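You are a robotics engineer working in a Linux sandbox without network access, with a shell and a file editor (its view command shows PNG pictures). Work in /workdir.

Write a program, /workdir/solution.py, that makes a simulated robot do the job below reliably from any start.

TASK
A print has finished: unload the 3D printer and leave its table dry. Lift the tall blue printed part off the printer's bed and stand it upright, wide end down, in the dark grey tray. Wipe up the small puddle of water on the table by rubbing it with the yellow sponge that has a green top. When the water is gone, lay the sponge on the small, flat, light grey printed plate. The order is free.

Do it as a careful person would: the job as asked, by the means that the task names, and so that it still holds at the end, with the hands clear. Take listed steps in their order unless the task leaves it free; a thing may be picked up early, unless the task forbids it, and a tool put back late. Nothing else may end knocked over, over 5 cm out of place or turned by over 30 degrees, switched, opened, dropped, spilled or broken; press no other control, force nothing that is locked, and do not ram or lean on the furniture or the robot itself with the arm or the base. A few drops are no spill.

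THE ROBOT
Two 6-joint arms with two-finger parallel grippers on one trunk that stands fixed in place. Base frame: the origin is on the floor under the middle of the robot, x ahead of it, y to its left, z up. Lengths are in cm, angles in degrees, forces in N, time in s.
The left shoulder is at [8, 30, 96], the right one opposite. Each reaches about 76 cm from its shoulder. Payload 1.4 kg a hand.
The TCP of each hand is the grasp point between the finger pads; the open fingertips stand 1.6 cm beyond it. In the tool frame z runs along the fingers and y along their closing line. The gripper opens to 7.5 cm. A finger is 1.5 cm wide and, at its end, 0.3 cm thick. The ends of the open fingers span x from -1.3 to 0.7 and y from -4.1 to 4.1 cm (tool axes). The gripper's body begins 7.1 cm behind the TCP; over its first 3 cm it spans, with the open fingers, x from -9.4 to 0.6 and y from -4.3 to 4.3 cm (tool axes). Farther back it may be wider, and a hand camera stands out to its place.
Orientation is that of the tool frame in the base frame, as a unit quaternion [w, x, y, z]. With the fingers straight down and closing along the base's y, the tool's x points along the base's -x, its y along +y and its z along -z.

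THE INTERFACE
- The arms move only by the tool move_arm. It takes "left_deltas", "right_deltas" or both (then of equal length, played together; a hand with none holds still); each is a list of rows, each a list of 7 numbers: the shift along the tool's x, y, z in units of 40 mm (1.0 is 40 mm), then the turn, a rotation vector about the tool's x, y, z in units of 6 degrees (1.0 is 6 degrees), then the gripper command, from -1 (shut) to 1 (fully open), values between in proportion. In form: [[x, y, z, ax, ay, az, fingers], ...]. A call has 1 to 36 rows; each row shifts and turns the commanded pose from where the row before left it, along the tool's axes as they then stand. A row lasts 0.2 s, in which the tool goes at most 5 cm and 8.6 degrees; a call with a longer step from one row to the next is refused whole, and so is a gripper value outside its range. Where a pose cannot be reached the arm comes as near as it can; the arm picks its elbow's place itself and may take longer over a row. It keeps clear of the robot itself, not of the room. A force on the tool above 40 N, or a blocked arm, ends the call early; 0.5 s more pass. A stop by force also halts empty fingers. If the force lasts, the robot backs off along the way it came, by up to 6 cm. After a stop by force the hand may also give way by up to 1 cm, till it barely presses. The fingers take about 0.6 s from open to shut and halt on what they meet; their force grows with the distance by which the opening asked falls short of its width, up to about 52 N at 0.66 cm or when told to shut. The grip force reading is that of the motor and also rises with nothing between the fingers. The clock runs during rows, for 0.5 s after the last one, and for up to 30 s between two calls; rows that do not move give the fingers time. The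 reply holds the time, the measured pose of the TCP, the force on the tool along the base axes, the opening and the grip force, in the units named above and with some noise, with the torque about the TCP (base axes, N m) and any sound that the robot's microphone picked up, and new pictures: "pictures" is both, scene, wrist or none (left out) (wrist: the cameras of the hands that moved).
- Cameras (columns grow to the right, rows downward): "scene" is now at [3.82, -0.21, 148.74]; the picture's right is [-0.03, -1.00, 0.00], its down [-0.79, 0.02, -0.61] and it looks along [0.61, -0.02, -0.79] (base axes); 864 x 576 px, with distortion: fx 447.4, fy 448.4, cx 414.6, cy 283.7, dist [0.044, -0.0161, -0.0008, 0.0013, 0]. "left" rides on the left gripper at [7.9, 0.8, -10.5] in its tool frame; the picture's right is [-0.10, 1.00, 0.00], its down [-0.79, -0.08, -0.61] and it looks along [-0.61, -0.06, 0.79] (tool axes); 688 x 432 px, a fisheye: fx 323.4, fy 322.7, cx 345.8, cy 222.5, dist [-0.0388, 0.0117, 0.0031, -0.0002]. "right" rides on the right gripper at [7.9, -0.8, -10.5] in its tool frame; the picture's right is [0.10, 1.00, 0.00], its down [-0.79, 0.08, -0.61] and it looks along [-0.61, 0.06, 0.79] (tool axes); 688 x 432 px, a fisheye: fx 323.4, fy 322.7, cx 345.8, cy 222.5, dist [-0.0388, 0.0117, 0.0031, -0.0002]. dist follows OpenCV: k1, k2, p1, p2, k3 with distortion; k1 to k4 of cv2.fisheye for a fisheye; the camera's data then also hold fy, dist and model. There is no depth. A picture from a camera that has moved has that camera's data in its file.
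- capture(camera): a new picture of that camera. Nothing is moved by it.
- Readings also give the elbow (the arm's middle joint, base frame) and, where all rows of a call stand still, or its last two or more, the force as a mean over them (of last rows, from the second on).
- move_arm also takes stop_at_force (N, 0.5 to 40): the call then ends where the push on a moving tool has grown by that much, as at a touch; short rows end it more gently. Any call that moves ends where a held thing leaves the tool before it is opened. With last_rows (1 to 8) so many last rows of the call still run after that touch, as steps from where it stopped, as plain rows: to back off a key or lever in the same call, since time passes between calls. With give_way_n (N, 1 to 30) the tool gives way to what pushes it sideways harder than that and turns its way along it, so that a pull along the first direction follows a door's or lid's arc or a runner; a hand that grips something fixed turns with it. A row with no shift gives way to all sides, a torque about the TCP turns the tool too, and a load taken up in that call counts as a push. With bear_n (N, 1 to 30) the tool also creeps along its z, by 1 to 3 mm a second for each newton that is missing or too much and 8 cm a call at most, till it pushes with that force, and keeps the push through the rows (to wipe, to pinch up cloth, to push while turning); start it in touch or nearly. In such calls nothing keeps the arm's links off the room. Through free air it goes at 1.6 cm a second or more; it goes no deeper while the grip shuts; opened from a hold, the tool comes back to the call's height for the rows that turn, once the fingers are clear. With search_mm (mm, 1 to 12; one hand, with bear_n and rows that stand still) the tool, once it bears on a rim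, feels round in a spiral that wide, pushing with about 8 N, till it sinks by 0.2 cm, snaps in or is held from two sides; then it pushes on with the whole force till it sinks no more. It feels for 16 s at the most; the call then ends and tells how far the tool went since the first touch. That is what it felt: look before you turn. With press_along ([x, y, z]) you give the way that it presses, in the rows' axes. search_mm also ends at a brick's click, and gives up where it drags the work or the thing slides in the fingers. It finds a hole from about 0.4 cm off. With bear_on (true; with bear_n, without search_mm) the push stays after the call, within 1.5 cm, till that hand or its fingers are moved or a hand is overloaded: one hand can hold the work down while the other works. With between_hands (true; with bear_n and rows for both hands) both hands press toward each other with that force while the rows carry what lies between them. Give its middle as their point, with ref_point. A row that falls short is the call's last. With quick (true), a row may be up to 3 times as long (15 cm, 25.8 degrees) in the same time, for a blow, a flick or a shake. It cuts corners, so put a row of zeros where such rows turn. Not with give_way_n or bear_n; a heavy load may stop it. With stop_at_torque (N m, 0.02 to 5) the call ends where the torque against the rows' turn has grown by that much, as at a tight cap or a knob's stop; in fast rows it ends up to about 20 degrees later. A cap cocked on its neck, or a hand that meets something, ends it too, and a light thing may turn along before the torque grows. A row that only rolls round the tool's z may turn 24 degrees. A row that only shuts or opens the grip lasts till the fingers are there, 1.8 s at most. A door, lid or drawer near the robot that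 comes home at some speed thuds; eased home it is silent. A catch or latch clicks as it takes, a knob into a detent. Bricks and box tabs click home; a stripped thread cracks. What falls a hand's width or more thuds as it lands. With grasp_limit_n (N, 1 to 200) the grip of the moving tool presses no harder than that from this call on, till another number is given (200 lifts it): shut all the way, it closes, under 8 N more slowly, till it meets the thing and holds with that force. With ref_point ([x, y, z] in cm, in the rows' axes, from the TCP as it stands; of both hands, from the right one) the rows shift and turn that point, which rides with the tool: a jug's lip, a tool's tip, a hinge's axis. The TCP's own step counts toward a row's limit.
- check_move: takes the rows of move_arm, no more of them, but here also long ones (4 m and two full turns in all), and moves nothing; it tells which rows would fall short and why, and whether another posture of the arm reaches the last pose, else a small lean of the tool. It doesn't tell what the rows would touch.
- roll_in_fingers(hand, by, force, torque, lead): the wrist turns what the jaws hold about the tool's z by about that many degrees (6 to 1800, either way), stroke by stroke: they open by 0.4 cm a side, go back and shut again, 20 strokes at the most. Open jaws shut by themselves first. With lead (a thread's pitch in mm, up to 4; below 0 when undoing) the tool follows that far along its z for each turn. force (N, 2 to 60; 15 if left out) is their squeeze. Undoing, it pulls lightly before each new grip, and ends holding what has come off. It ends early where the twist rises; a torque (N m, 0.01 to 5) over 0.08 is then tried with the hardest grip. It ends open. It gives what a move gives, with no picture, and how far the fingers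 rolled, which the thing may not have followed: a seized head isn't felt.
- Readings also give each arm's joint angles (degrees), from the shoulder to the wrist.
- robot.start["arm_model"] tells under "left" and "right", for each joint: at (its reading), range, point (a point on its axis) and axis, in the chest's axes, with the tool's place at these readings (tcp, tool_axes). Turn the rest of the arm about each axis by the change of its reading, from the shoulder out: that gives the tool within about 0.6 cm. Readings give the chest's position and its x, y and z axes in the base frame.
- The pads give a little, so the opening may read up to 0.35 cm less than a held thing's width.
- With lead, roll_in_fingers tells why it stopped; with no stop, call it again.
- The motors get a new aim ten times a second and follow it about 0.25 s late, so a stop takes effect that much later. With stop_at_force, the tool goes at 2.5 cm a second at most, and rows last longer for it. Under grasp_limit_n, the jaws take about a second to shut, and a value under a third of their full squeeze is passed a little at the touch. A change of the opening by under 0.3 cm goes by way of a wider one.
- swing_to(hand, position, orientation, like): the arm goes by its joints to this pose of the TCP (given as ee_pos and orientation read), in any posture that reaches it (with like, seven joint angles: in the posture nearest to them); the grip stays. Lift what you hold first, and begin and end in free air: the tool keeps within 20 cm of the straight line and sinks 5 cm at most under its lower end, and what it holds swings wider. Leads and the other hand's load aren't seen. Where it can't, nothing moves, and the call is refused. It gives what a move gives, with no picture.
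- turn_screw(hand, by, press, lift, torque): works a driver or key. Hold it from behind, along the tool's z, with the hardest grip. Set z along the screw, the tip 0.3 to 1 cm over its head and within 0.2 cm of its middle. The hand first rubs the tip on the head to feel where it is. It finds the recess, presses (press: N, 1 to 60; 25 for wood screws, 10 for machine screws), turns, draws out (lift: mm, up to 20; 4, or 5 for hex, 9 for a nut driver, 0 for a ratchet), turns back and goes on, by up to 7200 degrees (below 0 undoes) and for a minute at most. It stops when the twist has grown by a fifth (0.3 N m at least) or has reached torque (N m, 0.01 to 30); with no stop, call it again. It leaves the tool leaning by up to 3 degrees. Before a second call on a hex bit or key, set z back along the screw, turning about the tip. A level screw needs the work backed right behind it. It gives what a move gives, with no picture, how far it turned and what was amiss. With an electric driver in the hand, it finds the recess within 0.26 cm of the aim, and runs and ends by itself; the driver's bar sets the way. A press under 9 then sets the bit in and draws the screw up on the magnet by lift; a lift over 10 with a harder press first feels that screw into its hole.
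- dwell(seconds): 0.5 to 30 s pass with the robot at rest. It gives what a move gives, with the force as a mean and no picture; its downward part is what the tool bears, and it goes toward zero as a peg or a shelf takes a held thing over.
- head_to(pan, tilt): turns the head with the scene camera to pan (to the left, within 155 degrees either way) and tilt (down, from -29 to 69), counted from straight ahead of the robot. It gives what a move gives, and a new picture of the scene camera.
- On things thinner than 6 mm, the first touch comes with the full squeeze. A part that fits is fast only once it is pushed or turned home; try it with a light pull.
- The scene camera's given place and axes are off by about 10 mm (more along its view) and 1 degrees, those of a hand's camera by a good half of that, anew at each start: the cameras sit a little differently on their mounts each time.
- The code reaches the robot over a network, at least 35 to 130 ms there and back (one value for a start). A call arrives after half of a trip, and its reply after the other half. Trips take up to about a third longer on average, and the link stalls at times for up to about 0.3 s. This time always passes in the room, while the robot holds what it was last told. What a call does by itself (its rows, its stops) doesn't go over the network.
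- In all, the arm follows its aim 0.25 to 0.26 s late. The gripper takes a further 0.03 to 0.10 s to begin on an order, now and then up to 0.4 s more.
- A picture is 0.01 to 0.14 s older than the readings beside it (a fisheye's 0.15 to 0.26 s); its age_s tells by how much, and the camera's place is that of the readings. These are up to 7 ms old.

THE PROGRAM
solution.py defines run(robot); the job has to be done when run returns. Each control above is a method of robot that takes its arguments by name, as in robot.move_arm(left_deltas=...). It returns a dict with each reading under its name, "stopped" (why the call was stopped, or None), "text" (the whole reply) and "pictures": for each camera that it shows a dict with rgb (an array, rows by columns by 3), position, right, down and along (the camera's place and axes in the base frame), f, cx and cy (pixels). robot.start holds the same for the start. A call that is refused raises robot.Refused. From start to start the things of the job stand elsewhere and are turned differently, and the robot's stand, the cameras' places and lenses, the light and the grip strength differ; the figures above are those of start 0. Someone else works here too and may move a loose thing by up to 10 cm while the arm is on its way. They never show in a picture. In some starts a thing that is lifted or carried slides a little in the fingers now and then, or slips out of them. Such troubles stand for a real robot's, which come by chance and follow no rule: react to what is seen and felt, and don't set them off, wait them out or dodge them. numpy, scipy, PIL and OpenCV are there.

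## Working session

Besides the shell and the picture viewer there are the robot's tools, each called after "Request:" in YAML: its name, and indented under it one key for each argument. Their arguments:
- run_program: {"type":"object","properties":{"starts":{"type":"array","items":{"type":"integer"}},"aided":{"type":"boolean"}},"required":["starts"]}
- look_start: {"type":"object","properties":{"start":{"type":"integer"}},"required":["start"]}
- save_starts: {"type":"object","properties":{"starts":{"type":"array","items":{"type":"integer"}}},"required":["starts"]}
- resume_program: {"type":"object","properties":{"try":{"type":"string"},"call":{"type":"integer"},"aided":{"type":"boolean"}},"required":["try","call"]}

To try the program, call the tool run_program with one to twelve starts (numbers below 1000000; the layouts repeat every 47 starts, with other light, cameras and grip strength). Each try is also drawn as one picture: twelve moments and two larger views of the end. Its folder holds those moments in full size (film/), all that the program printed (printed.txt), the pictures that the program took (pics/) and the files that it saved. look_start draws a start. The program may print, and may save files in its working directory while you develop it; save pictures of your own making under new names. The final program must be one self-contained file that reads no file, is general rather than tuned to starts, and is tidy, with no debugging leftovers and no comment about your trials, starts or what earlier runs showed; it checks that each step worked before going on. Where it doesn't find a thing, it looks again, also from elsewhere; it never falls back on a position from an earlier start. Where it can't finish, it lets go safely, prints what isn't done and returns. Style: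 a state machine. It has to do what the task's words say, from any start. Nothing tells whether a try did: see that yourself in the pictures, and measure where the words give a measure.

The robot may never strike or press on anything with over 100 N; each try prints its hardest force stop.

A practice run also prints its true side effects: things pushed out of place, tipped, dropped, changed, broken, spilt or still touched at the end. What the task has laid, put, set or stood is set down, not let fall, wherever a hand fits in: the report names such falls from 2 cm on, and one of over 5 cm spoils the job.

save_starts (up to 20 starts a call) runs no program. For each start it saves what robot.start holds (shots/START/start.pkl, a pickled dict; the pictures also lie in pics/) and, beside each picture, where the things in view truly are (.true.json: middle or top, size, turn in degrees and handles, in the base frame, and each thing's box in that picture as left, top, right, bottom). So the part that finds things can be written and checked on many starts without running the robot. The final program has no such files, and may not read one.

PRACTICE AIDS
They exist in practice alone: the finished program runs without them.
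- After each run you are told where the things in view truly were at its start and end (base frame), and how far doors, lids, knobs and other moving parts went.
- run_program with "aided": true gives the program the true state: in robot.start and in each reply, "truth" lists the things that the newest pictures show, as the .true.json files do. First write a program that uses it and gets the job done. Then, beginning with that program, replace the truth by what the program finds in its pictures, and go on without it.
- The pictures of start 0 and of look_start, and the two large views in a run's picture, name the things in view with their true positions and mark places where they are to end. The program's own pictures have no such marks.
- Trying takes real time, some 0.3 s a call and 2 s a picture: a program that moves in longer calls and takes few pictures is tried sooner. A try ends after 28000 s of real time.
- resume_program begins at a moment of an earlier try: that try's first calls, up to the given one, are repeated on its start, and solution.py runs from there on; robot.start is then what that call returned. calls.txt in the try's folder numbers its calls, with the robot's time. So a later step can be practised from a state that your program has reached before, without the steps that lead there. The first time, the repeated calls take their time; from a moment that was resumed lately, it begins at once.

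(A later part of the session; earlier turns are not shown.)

```bash
cd /workdir; ls; ls dev runs; wc -l dev/p*.py; cat dev/build.sh; cat dev/p1_vision.py
```

```text
dev
pics
runs
shots
solution.py
start0
dev:
a1.py
a2.py
a3.py
a4.py
build.sh
cam.py
e1.py
e2.py
e3.py
harness.py
kin.py
lg.py
lib0.py
m0.jpg
m1.jpg
m2.jpg
m3.jpg
mont.py
ov.py
p1_vision.py
p2_robot.py
p3_job.py
reach.py
sol.py
summ.py
t1.py
t2.py
t3.py
t4.py
t5.py
t6.py
t7.py
t8.py
z.jpg
z.py
z1.jpg

runs:
004_start1
005_start18
006_start0
007_start0
007_start1
008_start2
008_start3
008_start4
008_start5
008_start6
008_start7
008_start8
008_start9
  510 dev/p1_vision.py
  202 dev/p2_robot.py
  418 dev/p3_job.py
 1130 total
#!/bin/bash
cd /workdir/dev
cat p1_vision.py p2_robot.py p3_job.py > sol.py
if [ "$1" = final ]; then cp sol.py ../solution.py; else cat sol.py harness.py > ../solution.py; fi
python3 -c "import sol" && wc -l ../solution.py
"""Unload the 3D printer and wipe its table dry.

The left hand stands the blue part in the tray. The right hand wipes up the water with the sponge
and lays the sponge on the grey plate. The head camera finds the things, the hand cameras measure
them from close by, and a state machine chooses each next step from what is seen and felt.
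Lengths are in cm and angles in degrees, in the base frame unless said otherwise.
"""
from collections import Counter
from dataclasses import dataclass
from enum import Enum, auto
from itertools import product

import cv2
import numpy as np
from scipy.optimize import least_squares
from scipy.spatial.transform import Rotation

UP = np.array([0.0, 0.0, 1.0])

# The workplace
TABLE_Z = 90.0
BED_Z = TABLE_Z + 8.9
WORK_AREA = (24.0, 88.0, -68.0, 58.0)   # x from, x to, y from, y to
FREE_TABLE_END = 79.0                   # x beyond which machines stand
CELL = 0.25                             # grid of the views from above
TRAY_FLOOR = 0.4
STEM_RADIUS = 1.55
PART_MIDDLE = 5.3                       # height of the middle of the part's outline

# The robot; points are in tool axes
UPPER_ARM, FOREARM, WRIST_LINK = 26.4, 25.2, 7.4
WRIST = np.array([-4.4, 0.0, -16.6])
FINGERTIP = np.array([0.7, 3.9, 1.6])   # of the open hand
HAND_CAMERA = np.array([7.9, 0.0, -11.0])
HAND_CAMERA_RADIUS = 1.9
FULL_OPENING = 7.5
ROW_TIME, ROW_SHIFT, ROW_TURN, ROWS_PER_CALL = 0.2, 4.0, 6.0, 36
HEAD_ANGLES = ((0, 47), (-22, 52), (22, 42), (0, 62))

# The job
FAST, STEADY, SLOW = 16.0, 9.0, 4.0     # cm/s
SINK_STEP = 0.6
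TRAVEL_Z = TABLE_Z + 13.0
PART_GRIP_HEIGHT = 11.2
SPONGE_GRIP_HEIGHT = 2.7
PART_GRIP_FORCE, SPONGE_GRIP_FORCE = 200, 12
PUDDLE_AREA, DROP_AREA = 9.0, 0.8       # least wet areas in cm2, before and after wiping
WIPE_RADIUS = 11.0
ATTEMPTS = 5


class StepFailed(Exception):
    """A step did not have the result that it should have."""


# ---------------------------------------------------------------- geometry

def unit(v):
    return v / np.linalg.norm(v, axis=-1, keepdims=True)


def turn(rotvec):
    return Rotation.from_rotvec(np.asarray(rotvec, float), degrees=True).as_matrix()


def rotvec(matrix):
    return Rotation.from_matrix(matrix).as_rotvec(degrees=True)


def bearing(v):
    return float(np.degrees(np.arctan2(v[1], v[0])))


def towards(heading):
    return turn(UP * heading)[:, 0]


def wrap(angle, period=360.0):
    return (angle + period / 2) % period - period / 2


def flat_distance(a, b):
    return float(np.hypot(a[0] - b[0], a[1] - b[1]))


def at_height(point, z):
    return np.array([point[0], point[1], z])


def swing(a, b):
    """The least rotation that takes the direction a to b."""
    return Rotation.align_vectors([b], [a])[0].as_matrix()


def tool_axes(heading, lean):
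    """Fingers down at lean 0 and level at lean 90, closing level, the camera on the lower side."""
    return turn(UP * heading) @ turn([0, -lean, 0]) @ np.diag([-1.0, 1.0, -1.0])


@dataclass(frozen=True, eq=False)
class Pose:
    """A tool's pose, or a thing's with its origin in the middle of its underside."""
    at: np.ndarray
    axes: np.ndarray

    @staticmethod
    def upright(at, yaw=0.0):
        return Pose(np.asarray(at, float), turn(UP * yaw))

    @property
    def yaw(self):
        return bearing(self.axes[:, 0])

    @property
    def tilt(self):
        return float(np.degrees(np.arccos(np.clip(self.axes[2, 2], -1, 1))))

    def place(self, points):
        return np.asarray(points) @ self.axes.T + self.at

    def local(self, points):
        return (np.asarray(points) - self.at) @ self.axes

    def shifted(self, by):
        return Pose(self.at + by, self.axes)

    def inverse(self):
        return Pose(-self.at @ self.axes, self.axes.T)

    def __matmul__(self, other):
        return Pose(self.place(other.at), self.axes @ other.axes)

    @staticmethod
    def step(values):
        """From a shift and a rotation vector."""
        return Pose(np.asarray(values[:3], float), turn(values[3:]))


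NO_STEP = Pose.step(np.zeros(6))


# ---------------------------------------------------------------- the things' shapes and colours

def ring(length, width, corner, z):
    """Points round a rectangle with round corners; a circle when the corners take up all of it."""
    angle = np.radians(np.arange(5, 360, 10))
    c, s = np.cos(angle), np.sin(angle)
    return np.column_stack([np.sign(c) * (length / 2 - corner) + corner * c,
                            np.sign(s) * (width / 2 - corner) + corner * s, np.full(len(c), z)])


def slab(length, width, height, corner):
    return np.vstack([ring(length, width, corner, z) for z in (0, height)])


def lathe(*profile):
    return np.vstack([ring(2 * r, 2 * r, r, z) for r, z in profile])


def ramp(value, low, high):
    return np.clip((value - low) / (high - low), 0, 1).astype(np.float32)


def part_colour(view):
    r, g, b = cv2.split(view.rgb)
    blue = ramp((np.minimum(b, 1.35 * g) - r - 2) / (b + r + 8), 0.06, 0.2) * ramp((b + 4) / (g + 4), 0.85, 1.0)
    return cv2.morphologyEx(blue, cv2.MORPH_CLOSE, np.ones((7, 3) if view.fisheye else (1, 1)))


def green_colour(view):
    r, g, b = cv2.split(view.tone)
    return ramp(g - np.maximum(r, b), 0.05, 0.18)


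def sponge_colour(view):
    r, g, b = cv2.split(view.tone)
    return np.maximum(ramp(np.minimum(r, g) - b, 0.15, 0.55) * ramp(g - r, -0.4, -0.25), green_colour(view))


def tray_colour(view):
    return ramp(view.blueness, 0.0, 0.1) * ramp(-view.lightness, 0.3, 0.6) * ramp(view.lightness, -2.4, -1.9)


def plate_colour(view):
    return ramp(view.blueness, 0.02, 0.09) * ramp(view.lightness, -0.55, -0.2)


@dataclass(frozen=True, eq=False)
class Shape:
    name: str
    size: tuple     # length, width, height
    pieces: tuple   # the corners of the convex pieces that have its colour
    colour: object  # view -> how well each pixel matches, 0 to 1

    def edges(self, spacing=0.7):
        """Points along the upper edges of the box round it."""
        length, width, height = self.size
        corners = np.array([[-1, -1], [1, -1], [1, 1], [-1, 1], [-1, -1]]) * [length / 2, width / 2]
        sides = [np.linspace(a, b, int(np.linalg.norm(b - a) / spacing) + 2) for a, b in zip(corners, corners[1:])]
        return np.insert(np.vstack(sides), 2, height, axis=1)


PART = Shape("blue part", (6.3, 6.3, 13.8),
             (lathe((3.15, 0), (3.15, 1.2), (STEM_RADIUS, 5.5)), lathe((STEM_RADIUS, 5.0), (STEM_RADIUS, 13.8))),
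             part_colour)
SPONGE = Shape("sponge", (9.0, 6.0, 3.2), (slab(9.0, 6.0, 3.2, 0.8),), sponge_colour)
TRAY = Shape("tray", (20.0, 13.0, 2.8), (slab(20.0, 13.0, 2.8, 1.2),), tray_colour)
PLATE = Shape("plate", (11.0, 7.5, 1.4), (ring(11.0, 7.5, 0.2, 1.4),), plate_colour)


# ---------------------------------------------------------------- pictures

class View:
    """A picture with its camera model, and its colours as logarithms of their ratio to the table's."""

    def __init__(self, picture, correction=NO_STEP):
        self.rgb = cv2.GaussianBlur(np.asarray(picture["rgb"], np.float32), (0, 0), 0.7)
        axes = Rotation.from_matrix(np.column_stack([picture[k] for k in ("right", "down", "along")]))
        self.given = Pose(np.asarray(picture["position"], float), axes.as_matrix())
        self.pose = self.given @ correction
        self.focal = np.array([picture["f"], picture.get("fy", picture["f"])])
        self.centre = np.array([picture["cx"], picture["cy"]])
        self.dist = np.asarray(picture.get("dist", np.zeros(5)), float)
        self.fisheye = picture.get("model") == "fisheye"
        rows, columns = np.indices(self.rgb.shape[:2])
        radius = np.hypot(columns - self.centre[0], rows - self.centre[1]) / self.focal[0]
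        self.clear = ((radius < 1.0) | (not self.fisheye)).astype(np.uint8)
        self.tone = np.log((self.rgb + 4) / (self.table_colour() + 4)).astype(np.float32)
        self.lightness = self.tone.mean(axis=2)
        self.blueness = self.tone[..., 2] - self.tone[..., 0]

    def table_colour(self):
        points = grid((36, 66, -45, 45), TABLE_Z, 1.0)
        colours = self.sample(self.rgb, points)[self.sample(self.clear, points) > 0]
        if len(colours) < 100:
            colours = self.rgb[self.clear > 0]
        light = colours.sum(axis=1)
        return np.median(colours[light >= 0.7 * np.percentile(light, 80)], axis=0)

    def bend(self, angle):
        return np.polyval(np.r_[self.dist[3::-1], 1.0], angle ** 2)

    def project(self, points):
        local = self.pose.local(points)
        xy, z = local[..., :2], local[..., 2:]
        if self.fisheye:
            r = np.linalg.norm(xy, axis=-1, keepdims=True) + 1e-9
            angle = np.minimum(np.arctan2(r, z), 1.5)
            return xy / r * angle * self.bend(angle) * self.focal + self.centre
        k1, k2, p1, p2, k3 = self.dist
        xy = xy / np.maximum(z, 1e-3)
        r2 = np.minimum((xy ** 2).sum(axis=-1, keepdims=True), 2.5)
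        skew = 2 * xy.prod(axis=-1, keepdims=True) * [p1, p2] + (r2 + 2 * xy ** 2) * [p2, p1]
        return (xy * np.polyval([k3, k2, k1, 1], r2) + skew) * self.focal + self.centre

    def ray(self, pixel):
        xy = (np.asarray(pixel, float) - self.centre) / self.focal
        if self.fisheye:
            angle = r = np.linalg.norm(xy) + 1e-9
            for _ in range(8):
                angle = r / self.bend(angle)
            return self.pose.axes @ np.r_[xy / r * np.sin(angle), np.cos(angle)]
        xy = cv2.undistortPoints(xy.reshape(1, 1, 2), np.eye(3), self.dist).ravel()
        return self.pose.axes @ unit(np.r_[xy, 1.0])

    def on_level(self, pixel, z):
        ray = self.ray(pixel)
        return self.pose.at + ray * (z - self.pose.at[2]) / min(ray[2], -1e-3)

    def sample(self, image, points):
        return pick(image, self.project(points))

    def outline(self, pieces, pose, spacing=0.4):
        """For each piece: points along its outline as seen from here, and the way on from each."""
        outlines = []
        for piece in pieces:
            rays = pose.place(piece) - self.pose.at
            facing = rays @ swing(UP, unit(unit(rays).mean(axis=0)))
            hull = cv2.convexHull((1000 * facing[:, :2] / facing[:, 2:]).astype(np.float32), returnPoints=False)
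            corners = piece[np.r_[hull.ravel(), hull[0]]]
            way = np.r_[0, np.cumsum(np.linalg.norm(np.diff(corners, axis=0), axis=1))]
            steps = np.arange(0, way[-1] - 0.05, spacing)
            outlines.append([np.column_stack([np.interp(steps + ahead, way, c) for c in corners.T])
                             for ahead in (0, 0.05)])
        return outlines

    def silhouette(self, pieces, pose):
        mask = np.zeros_like(self.clear)
        for points, _ in self.outline(pieces, pose, 0.2):
            cv2.fillPoly(mask, [np.round(self.project(pose.place(points))).astype(np.int32)], 1)
        return mask

    def hide(self, mask, margin):
        self.clear[grow(mask, margin) > 0] = 0

    def hide_balls(self, balls):
        for middle, radius in balls:
            depth = self.pose.local(middle)[2]
            pixel = self.project(middle)
            if depth > 2 * radius and np.abs(pixel).max() < 3000:
                size = self.focal[0] * radius * np.linalg.norm(middle - self.pose.at) / depth ** 2
                cv2.circle(self.clear, tuple(int(v) for v in pixel), int(size), 0, -1)


def pick(image, pixels):
    pixels = np.clip(pixels, -1e4, 1e4).astype(np.float32)
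    return cv2.remap(image, pixels[..., 0], pixels[..., 1], cv2.INTER_LINEAR)


def grow(mask, pixels):
    return cv2.dilate(mask, cv2.getStructuringElement(cv2.MORPH_ELLIPSE, (2 * pixels + 1,) * 2))


def opened(mask, size):
    return cv2.morphologyEx(mask.astype(np.uint8), cv2.MORPH_OPEN, np.ones((size, size)))


def closed(mask, size):
    return cv2.morphologyEx(mask.astype(np.uint8), cv2.MORPH_CLOSE, np.ones((size, size)))


def within(area, point):
    return area[0] < point[0] < area[1] and area[2] < point[1] < area[3]


def grid(area, z, cell=CELL):
    x, y = np.meshgrid(np.arange(area[0], area[1], cell), np.arange(area[2], area[3], cell), indexing="ij")
    return np.stack([x, y, np.full_like(x, z)], axis=-1)


def area_round(point, radius):
    return point[0] - radius, point[0] + radius, point[1] - radius, point[1] + radius


def patches(mask, least):
    """The connected patches of a mask that have at least so many cells, the largest first."""
    _, labels, stats, _ = cv2.connectedComponentsWithStats(mask.astype(np.uint8))
    areas = stats[1:, cv2.CC_STAT_AREA]
    return [labels == k + 1 for k in np.argsort(-areas)[:12] if areas[k] >= least]


# ---------------------------------------------------------------- finding things

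def edge_offsets(view, colour, pixels, outward, search):
    """How far outward of each pixel the colour ends, and whether it clearly does so there."""
    steps = np.arange(-search - 5, search + 6)
    lines = pixels[:, None] + outward[:, None] * steps[:, None]
    drop = cv2.filter2D(pick(colour, lines), -1, np.array([[1, 2, 2, 0, -2, -2, -1]], np.float32) / 5)
    drop *= cv2.erode(pick(view.clear, lines), np.ones((1, 7), np.uint8))
    each = np.arange(len(pixels))
    rough = 5 + np.argmax((drop * np.exp(-0.5 * (steps / (1.5 * search)) ** 2))[:, 5:-5], axis=1)
    slope = np.linalg.norm(np.gradient(pick(view.rgb, lines), axis=1), axis=2)
    near = np.abs(np.arange(len(steps)) - rough[:, None]) <= 3
    sharp = np.argmax(slope * near, axis=1)
    before, peak, after = (slope[each, sharp + k] for k in (-1, 0, 1))
    between = np.clip(0.5 * (after - before) / np.maximum(2 * peak - before - after, 1e-6), -0.5, 0.5)
    return steps[sharp] + between, drop[each, rough] > 0.3


def fit_outline(view, shape, colour, guess, slack, reach, frame=None):
    """Moves a shape from a guessed pose till its outline lies on the edges of its colour.

    slack: how far the guess may be off along and about the axes of the frame, which are the base's
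    through the shape's middle unless given; reach: how far in pixels.
    """
    slack = np.maximum(slack, 1e-3)
    frame = frame or Pose.upright(guess.place([0, 0, shape.size[2] / 2]))
    held = frame.inverse() @ guess

    def posed(x):
        return frame @ Pose.step(x * slack) @ held

    def misfit(x):
        gaps = ((view.project(posed(x).place(points)) - targets) * outward).sum(axis=1)
        soft = max(1.0, search / 4)
        return np.r_[0.8 * np.sign(gaps) * soft * np.sqrt(np.log1p((gaps / soft) ** 2)), x]

    x = np.zeros(6)
    for search in (reach, reach, reach * 2 // 3, reach // 3 + 1, 3, 3):
        pose = posed(x)
        points, onward = (np.vstack(v) for v in zip(*view.outline(shape.pieces, pose)))
        pixels = view.project(pose.place(points))
        outward = unit(view.project(pose.place(onward)) - pixels + 1e-9)[:, ::-1] * [1, -1]
        offsets, use = edge_offsets(view, colour, pixels, outward, search)
        use &= pick(view.silhouette(shape.pieces, pose), (pixels + 3 * outward)[None])[0] == 0
        if use.sum() < 12:
            return None
        points, outward, targets = points[use], outward[use], (pixels + outward * offsets[:, None])[use]
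        x = least_squares(misfit, x, method="lm", max_nfev=80).x
    return posed(x)


def agreement(view, shape, colour, pose):
    """How much more of the colour lies in the shape than round it, and the share of it in sight."""
    inside = view.silhouette(shape.pieces, pose)
    margin = max(3, int(0.15 * np.sqrt(inside.sum())))
    around = (grow(inside, margin) > inside) & (view.clear > 0)
    seen = (inside > 0) & (view.clear > 0)
    if min(seen.sum(), around.sum()) < 20:
        return 0.0, 0.0
    return float(colour[seen].mean() - colour[around].mean()), float(seen.sum() / inside.sum())


def best_fit(view, shape, colour, guesses, slack, reach, frame=None):
    """The pose that agrees best with the picture, from any of the guesses; None if none agrees."""
    best, best_score = None, 0.55
    for guess in guesses:
        pose = fit_outline(view, shape, colour, guess, np.asarray(slack, float), reach, frame)
        if pose is not None:
            score, share = agreement(view, shape, colour, pose)
            if score > best_score and share > 0.3:
                best, best_score = pose, score
    return best


def find_flat(view, shape, area=WORK_AREA, base=TABLE_Z, expected=None):
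    """The pose of the tray, the plate or the sponge."""
    length, width, height = shape.size
    colour = shape.colour(view)
    points = grid(area, base + (height if shape is PLATE else height / 2))
    mask = ((view.sample(colour * view.clear, points)) > 0.5).astype(np.uint8)
    mask = opened(closed(mask, 3), 7)
    green = view.sample(green_colour(view), points)
    guesses = [expected] if expected else []
    for patch in patches(mask, 0.45 * length * width / CELL ** 2):
        if patch.sum() * CELL ** 2 > 2.6 * length * width or (shape is SPONGE and green[patch].mean() < 0.08):
            continue
        middle, sides, yaw = cv2.minAreaRect(points[patch][:, :2].astype(np.float32))
        if sides[1] > sides[0]:
            yaw += 90
        guesses += [Pose.upright([*middle, base], yaw + extra) for extra in (0, 90)]
    if view.fisheye:
        return best_fit(view, shape, colour, guesses, (3, 3, 2, 5, 5, 15), 24)
    return best_fit(view, shape, colour, guesses, (3, 3, 0, 0, 0, 20), 7)


def find_part(view):
    """The pose of the blue part in the head camera's picture; beyond the free table it stands on the bed."""
    colour = PART.colour(view)
    guesses = []
    for patch in patches(closed((colour > 0.5) * view.clear, 3), 200):
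        middle = np.argwhere(patch)[:, ::-1].mean(axis=0)
        base = BED_Z if view.on_level(middle, TABLE_Z + PART_MIDDLE)[0] > FREE_TABLE_END else TABLE_Z
        guesses.append(Pose.upright(at_height(view.on_level(middle, base + PART_MIDDLE), base)))
    guesses = [guess for guess in guesses if within(WORK_AREA, guess.at)]
    return best_fit(view, PART, colour, guesses, (3, 3, 0, 0, 0, 0), 6)


def measure_part(view, expected):
    """The pose of the standing part in a hand camera's picture, which shows it upside down."""
    colour = PART.colour(view)
    top = expected.place([0, 0, PART.size[2]])
    distance = np.linalg.norm(top - view.pose.at)
    guesses = [expected]
    for patch in patches(opened(colour > 0.5, 7), 1500)[:2]:
        rows, columns = np.nonzero(patch)
        end = [columns[rows > rows.max() - 15].mean(), rows.max() - 0.5 * view.focal[0] * STEM_RADIUS / distance]
        guesses.append(expected.shifted(view.pose.at + distance * view.ray(end) - top))
    return best_fit(view, PART, colour, guesses, (3, 3, 3, 5, 5, 0), 24)


def camera_correction(view, tool, lightness):
    """How far a hand camera sits from its given place, as the open fingertips show."""
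    dark = opened(lightness < -0.6, 2)
    tips = tool.place([FINGERTIP, FINGERTIP * [1, -1, 1]])
    found = []
    for column, row in view.project(tips).astype(int):
        top, left = row - 60, column - 50
        fingers = [p for p in patches(dark[top:row + 70, left:column + 50], 200) if p[-1].any()]
        if not fingers or fingers[0][0].any():
            return None
        rows, columns = np.nonzero(fingers[0])
        found.append([left + columns[rows <= rows.min() + 2].mean() - 0.5, top + rows.min() - 1.0])
    fit = least_squares(lambda shift: (view.project(tips - view.pose.axes @ shift) - found).ravel(), np.zeros(3))
    return Pose(fit.x, np.eye(3)) if np.abs(fit.fun).max() < 3 and np.linalg.norm(fit.x) < 2.5 else None


class TableMap:
    """The table from above, as the head camera sees it: where it is free, and where it looks wet."""

    def __init__(self, view, things):
        self.points = grid(WORK_AREA, TABLE_Z)
        self.seen = view.sample(view.clear, self.points) > 0
        light, blue = view.sample(view.lightness, self.points), view.sample(view.blueness, self.points)
        plain = self.seen & (np.abs(light) < 0.45) & (np.abs(blue) < 0.12)

        def excess(values):
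            values = cv2.GaussianBlur(values, (0, 0), 1.3)
            coded = np.where(plain, np.clip(128 + 250 * values, 0, 255), 128).astype(np.uint8)
            return values - (cv2.medianBlur(coded, 49) - 128.0) / 250

        light, blue = excess(light), excess(blue)
        taken = opened(~plain | (light < -0.22) | (blue < -0.04) | (blue > 0.09), 2)
        for shape, pose in things.items():
            taken |= view.sample(view.silhouette(shape.pieces, pose), self.points)
        free = (patches(grow(taken, 5) == 0, 1) or [np.zeros_like(plain)])[0]
        self.room = cv2.distanceTransform(grow(free.astype(np.uint8), 5), cv2.DIST_L2, 5) * CELL
        self.wetness = np.minimum(-light / 0.08, blue / 0.035) * free

    def at(self, image, points):
        cells = (np.asarray(points)[..., :2] - self.points[0, 0, :2]) / CELL
        return pick(image.astype(np.float32), cells.reshape(1, -1, 2)[..., ::-1])[0]

    def water(self, least, near=None):
        """The points of the largest wet patch of at least that area, if there is one."""
        wet = self.wetness > 0.45
        if near is not None:
            wet &= np.linalg.norm(self.points - near, axis=-1) < WIPE_RADIUS
        found = patches(opened(closed(wet, 5), 3), least / CELL ** 2)
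        return self.points[found[0]] if found else None
```

```bash
cd /workdir; cat dev/p2_robot.py
```

```text
# ---------------------------------------------------------------- the robot

class Arm:
    """Moves are made from the measured pose, because the soft joints rest a little off their aim."""

    def __init__(self, robot, side):
        self.robot, self.side = robot, side
        self.outward = 1 if side == "left" else -1
        self.root = np.array([6.0, 30.0 * self.outward, 96.0])
        self.opening = FULL_OPENING
        self.camera_correction = NO_STEP
        self.height_error = 0.0     # how much too high the readings are, as found at the last grip
        self.read(robot.start)

    def read(self, reply):
        w, x, y, z = reply[f"{self.side}_orientation"]
        self.pose = Pose(np.array(reply[f"{self.side}_ee_pos"], float), Rotation.from_quat([x, y, z, w]).as_matrix())
        self.width = reply[f"{self.side}_width"]
        self.elbow = np.array(reply[f"{self.side}_elbow"], float)

    @property
    def heading(self):
        return bearing(self.pose.axes[:, 1]) - 90

    @property
    def holding(self):
        return self.opening == 0 and self.width > 1.2

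    def heading_to(self, point):
        return bearing(point - self.root)

    def links(self, pose):
        """The way out along the arm's plane, the shoulder, the forearm's end and the wrist."""
        wrist = pose.place(WRIST)
        out = towards(self.heading_to(wrist))
        link = unit(out * (pose.axes[:, 2] @ out) + UP * pose.axes[2, 2])
        return out, self.root + 2 * out, wrist - WRIST_LINK * link, wrist

    def leeway(self, pose):
        """How far a pose lies inside the arm's limits, with five degrees of a joint counted as 1 cm."""
        out, shoulder, end, wrist = self.links(pose)
        span = np.linalg.norm(end - shoulder)
        rise, link_rise = (bearing([v @ out, v[2]]) for v in (end - shoulder, wrist - end))
        droop = np.degrees(np.arccos(np.clip((FOREARM ** 2 + span ** 2 - UPPER_ARM ** 2) / (2 * FOREARM * span), -1, 1)))
        bend = wrap(rise - droop - link_rise)
        roll = np.degrees(np.arccos(np.clip(pose.axes[:, 0] @ np.cross(np.cross(UP, out), unit(wrist - end)), -1, 1)))
        return min(UPPER_ARM + FOREARM - span, span - 14, (bend + 74) / 5, (101 - bend) / 5, (110 - roll) / 5)

    def hand_balls(self, pose):
        """Balls that cover the hand from the wrist to the roots of the fingers."""
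        _, _, end, wrist = self.links(pose)
        palm = pose.place([[-4.4, y, -10.0] for y in (-4.5, 0.0, 4.5)])
        middles = [*palm, (palm[1] + wrist) / 2, wrist, (wrist + end) / 2, end]
        return [(middle, 5.0) for middle in middles] + [(pose.place(HAND_CAMERA), 3.0)]

    def balls(self):
        _, shoulder, end, _ = self.links(self.pose)
        middles = [*np.linspace(end, self.elbow, 9), *np.linspace(self.elbow, shoulder, 9)]
        return self.hand_balls(self.pose) + [(middle, 5.0) for middle in middles]

    def freedom(self, pose, part):
        """The leeway at a pose, or the hand's distance from the tall part where that is less."""
        if not part:
            return self.leeway(pose)
        stem = part.place(np.linspace(0, PART.size[2], 8)[:, None] * UP)
        gaps = [np.linalg.norm(stem - middle, axis=1).min() - radius for middle, radius in self.hand_balls(pose)]
        return min(self.leeway(pose), min(gaps) - STEM_RADIUS)

    def stand_off(self, pose, way):
        """The pose shifted by the whole way, or by as much of it as is in reach."""
        poses = [pose.shifted(share * way) for share in (1.0, 0.85, 0.7, 0.55)]
        return next((p for p in poses if self.leeway(p) > 0.3), poses[-1])

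    def fingers(self):
        """The two fingers as convex pieces in tool axes."""
        return [np.array([[x, side * (self.width / 2 + y), z]
                          for back, thickness, z in ((-1.3, 0.35, 1.6), (-9.4, 2.7, -7.0))
                          for x in (back, 0.7) for y in (0, thickness)]) for side in (-1, 1)]

    def play(self, steps, **options):
        grip = 2 * self.opening / FULL_OPENING - 1
        rows = [[*map(float, step[:3] / ROW_SHIFT), *map(float, step[3:] / ROW_TURN), grip] for step in steps]
        for first in range(0, len(rows), ROWS_PER_CALL):
            reply = self.robot.move_arm(**{f"{self.side}_deltas": rows[first:first + ROWS_PER_CALL]}, **options)
            self.read(reply)
            if reply["stopped"]:
                raise StepFailed(f"the {self.side} arm stopped: {reply['stopped']}")
        return reply

    def move(self, *poses, speed=FAST):
        steps = []
        for here, there in zip((self.pose, *poses), poses):
            shift, spin = there.at - here.at, rotvec(here.axes.T @ there.axes)
            count = int(max(np.linalg.norm(shift), np.linalg.norm(spin) / 2.2) / (speed * ROW_TIME)) + 1
            steps += [np.r_[shift @ here.axes @ turn(spin * k / count), spin] / count for k in range(count)]
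        self.play(steps)

    def shift(self, *ways, speed=STEADY):
        self.move(*(self.pose.shifted(by) for by in np.cumsum(ways, axis=0)), speed=speed)

    def error(self, pose):
        """How far the tool is from a pose, with six degrees counted as 1 cm."""
        return max(np.linalg.norm(pose.at - self.pose.at), np.linalg.norm(rotvec(pose.axes.T @ self.pose.axes)) / 6)

    def reach(self, pose, speed=STEADY, tolerance=0.35):
        """Moves to a pose and takes out what the joints' sag leaves."""
        self.move(pose, speed=speed)
        for _ in range(3):
            if self.error(pose) < tolerance:
                break
            self.move(pose, speed=SLOW)
        if self.error(pose) > tolerance + 1.5:
            raise StepFailed(f"the {self.side} hand did not get to its place")

    def rise_to(self, z):
        if self.pose.at[2] < z - 1:
            self.shift(UP * (z - self.pose.at[2]))

    def go_aside(self, x, y, heading, lean):
        """To a place at travelling height on the arm's own side."""
        place = Pose(np.array([x, y * self.outward, TRAVEL_Z]), tool_axes(heading * self.outward, lean))
        if np.linalg.norm(place.at - self.pose.at) > 4:
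            self.rise_to(TRAVEL_Z - 1)
            self.move(place)

    def touch_down(self, expected_z):
        """Sinks in short steps till the hand stays behind them; returns how far above expected_z that is.

        The first steps may only take up the joints' friction, so they count only close to expected_z.
        """
        heights = [self.pose.at[2]]
        while len(heights) < 20 and heights[-1] > expected_z - 3.0:
            self.shift(-SINK_STEP * UP, speed=SLOW)
            heights.append(self.pose.at[2])
            for steps in range(2, min(len(heights), 6)):
                before = heights[-1 - steps]
                counts = steps == 5 or before < max(heights[0] - 0.7, expected_z + 0.7)
                if counts and steps * SINK_STEP - (before - heights[-1]) > (0.75 if steps < 5 else 2.2):
                    return heights[-1] - expected_z
        raise StepFailed(f"the {self.side} hand felt nothing to set its load on")

    def shut(self, force):
        self.opening = 0
        self.play(np.zeros((8, 6)), grasp_limit_n=force)

    def open(self, opening=FULL_OPENING):
        self.opening = min(opening, FULL_OPENING)
        self.play(np.zeros((4, 6)))

    def let_go(self):
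        """Opens by stages, so that the thing settles between the fingers."""
        self.open(self.width + 1.0)
        self.open()

    def look(self):
        view = View(self.play(np.zeros((1, 6)), pictures="wrist")["pictures"][self.side], self.camera_correction)
        view.hide(view.silhouette([np.vstack(self.fingers())] if self.holding else self.fingers(), self.pose), 5)
        return view

    def calibrate(self):
        """Finds the hand camera's true place from the fingertips, seen against the light table."""
        lightness = -np.inf
        for count, (x, y) in enumerate(((30, 30), (29, 40), (33, 22), (36, 36), (30, 48))):
            self.go_aside(x, y, 0, 12)
            view = self.look()
            lightness = np.maximum(lightness, view.lightness)
            correction = camera_correction(view, self.pose, lightness) if count else None
            if correction:
                self.camera_correction = correction
                return


class Head:
    """The head camera. Its given pose is corrected by things that a hand has measured as well."""

    def __init__(self, robot, arms):
        self.robot, self.arms = robot, arms
        self.sightings = {}
        self.correction = NO_STEP

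    def look(self, angles=HEAD_ANGLES[0]):
        reply = self.robot.head_to(pan=angles[0], tilt=angles[1])
        view = View(reply["pictures"]["scene"], self.correction)
        for arm in self.arms:
            arm.read(reply)
            view.hide_balls(arm.balls())
            view.hide(view.silhouette(arm.fingers(), arm.pose), 6)
        return view

    def learn(self, shape, view, seen, measured):
        """Turns and shifts the camera so that what it has seen lies where the hand has measured it."""
        middle = [0, 0, shape.size[2] / 2]
        self.sightings[shape] = unit(view.pose.local(seen.place(middle))), view.given.local(measured.place(middle))

        def misfit(x):
            gaps = [np.cross(ray, Pose.step(x).local(point)) / 0.4 for ray, point in self.sightings.values()]
            return np.r_[np.ravel(gaps), x / [0.8, 0.8, 1.2, 0.8, 0.8, 0.8]]

        self.correction = Pose.step(least_squares(misfit, np.zeros(6)).x)
        view.pose = view.given @ self.correction
```

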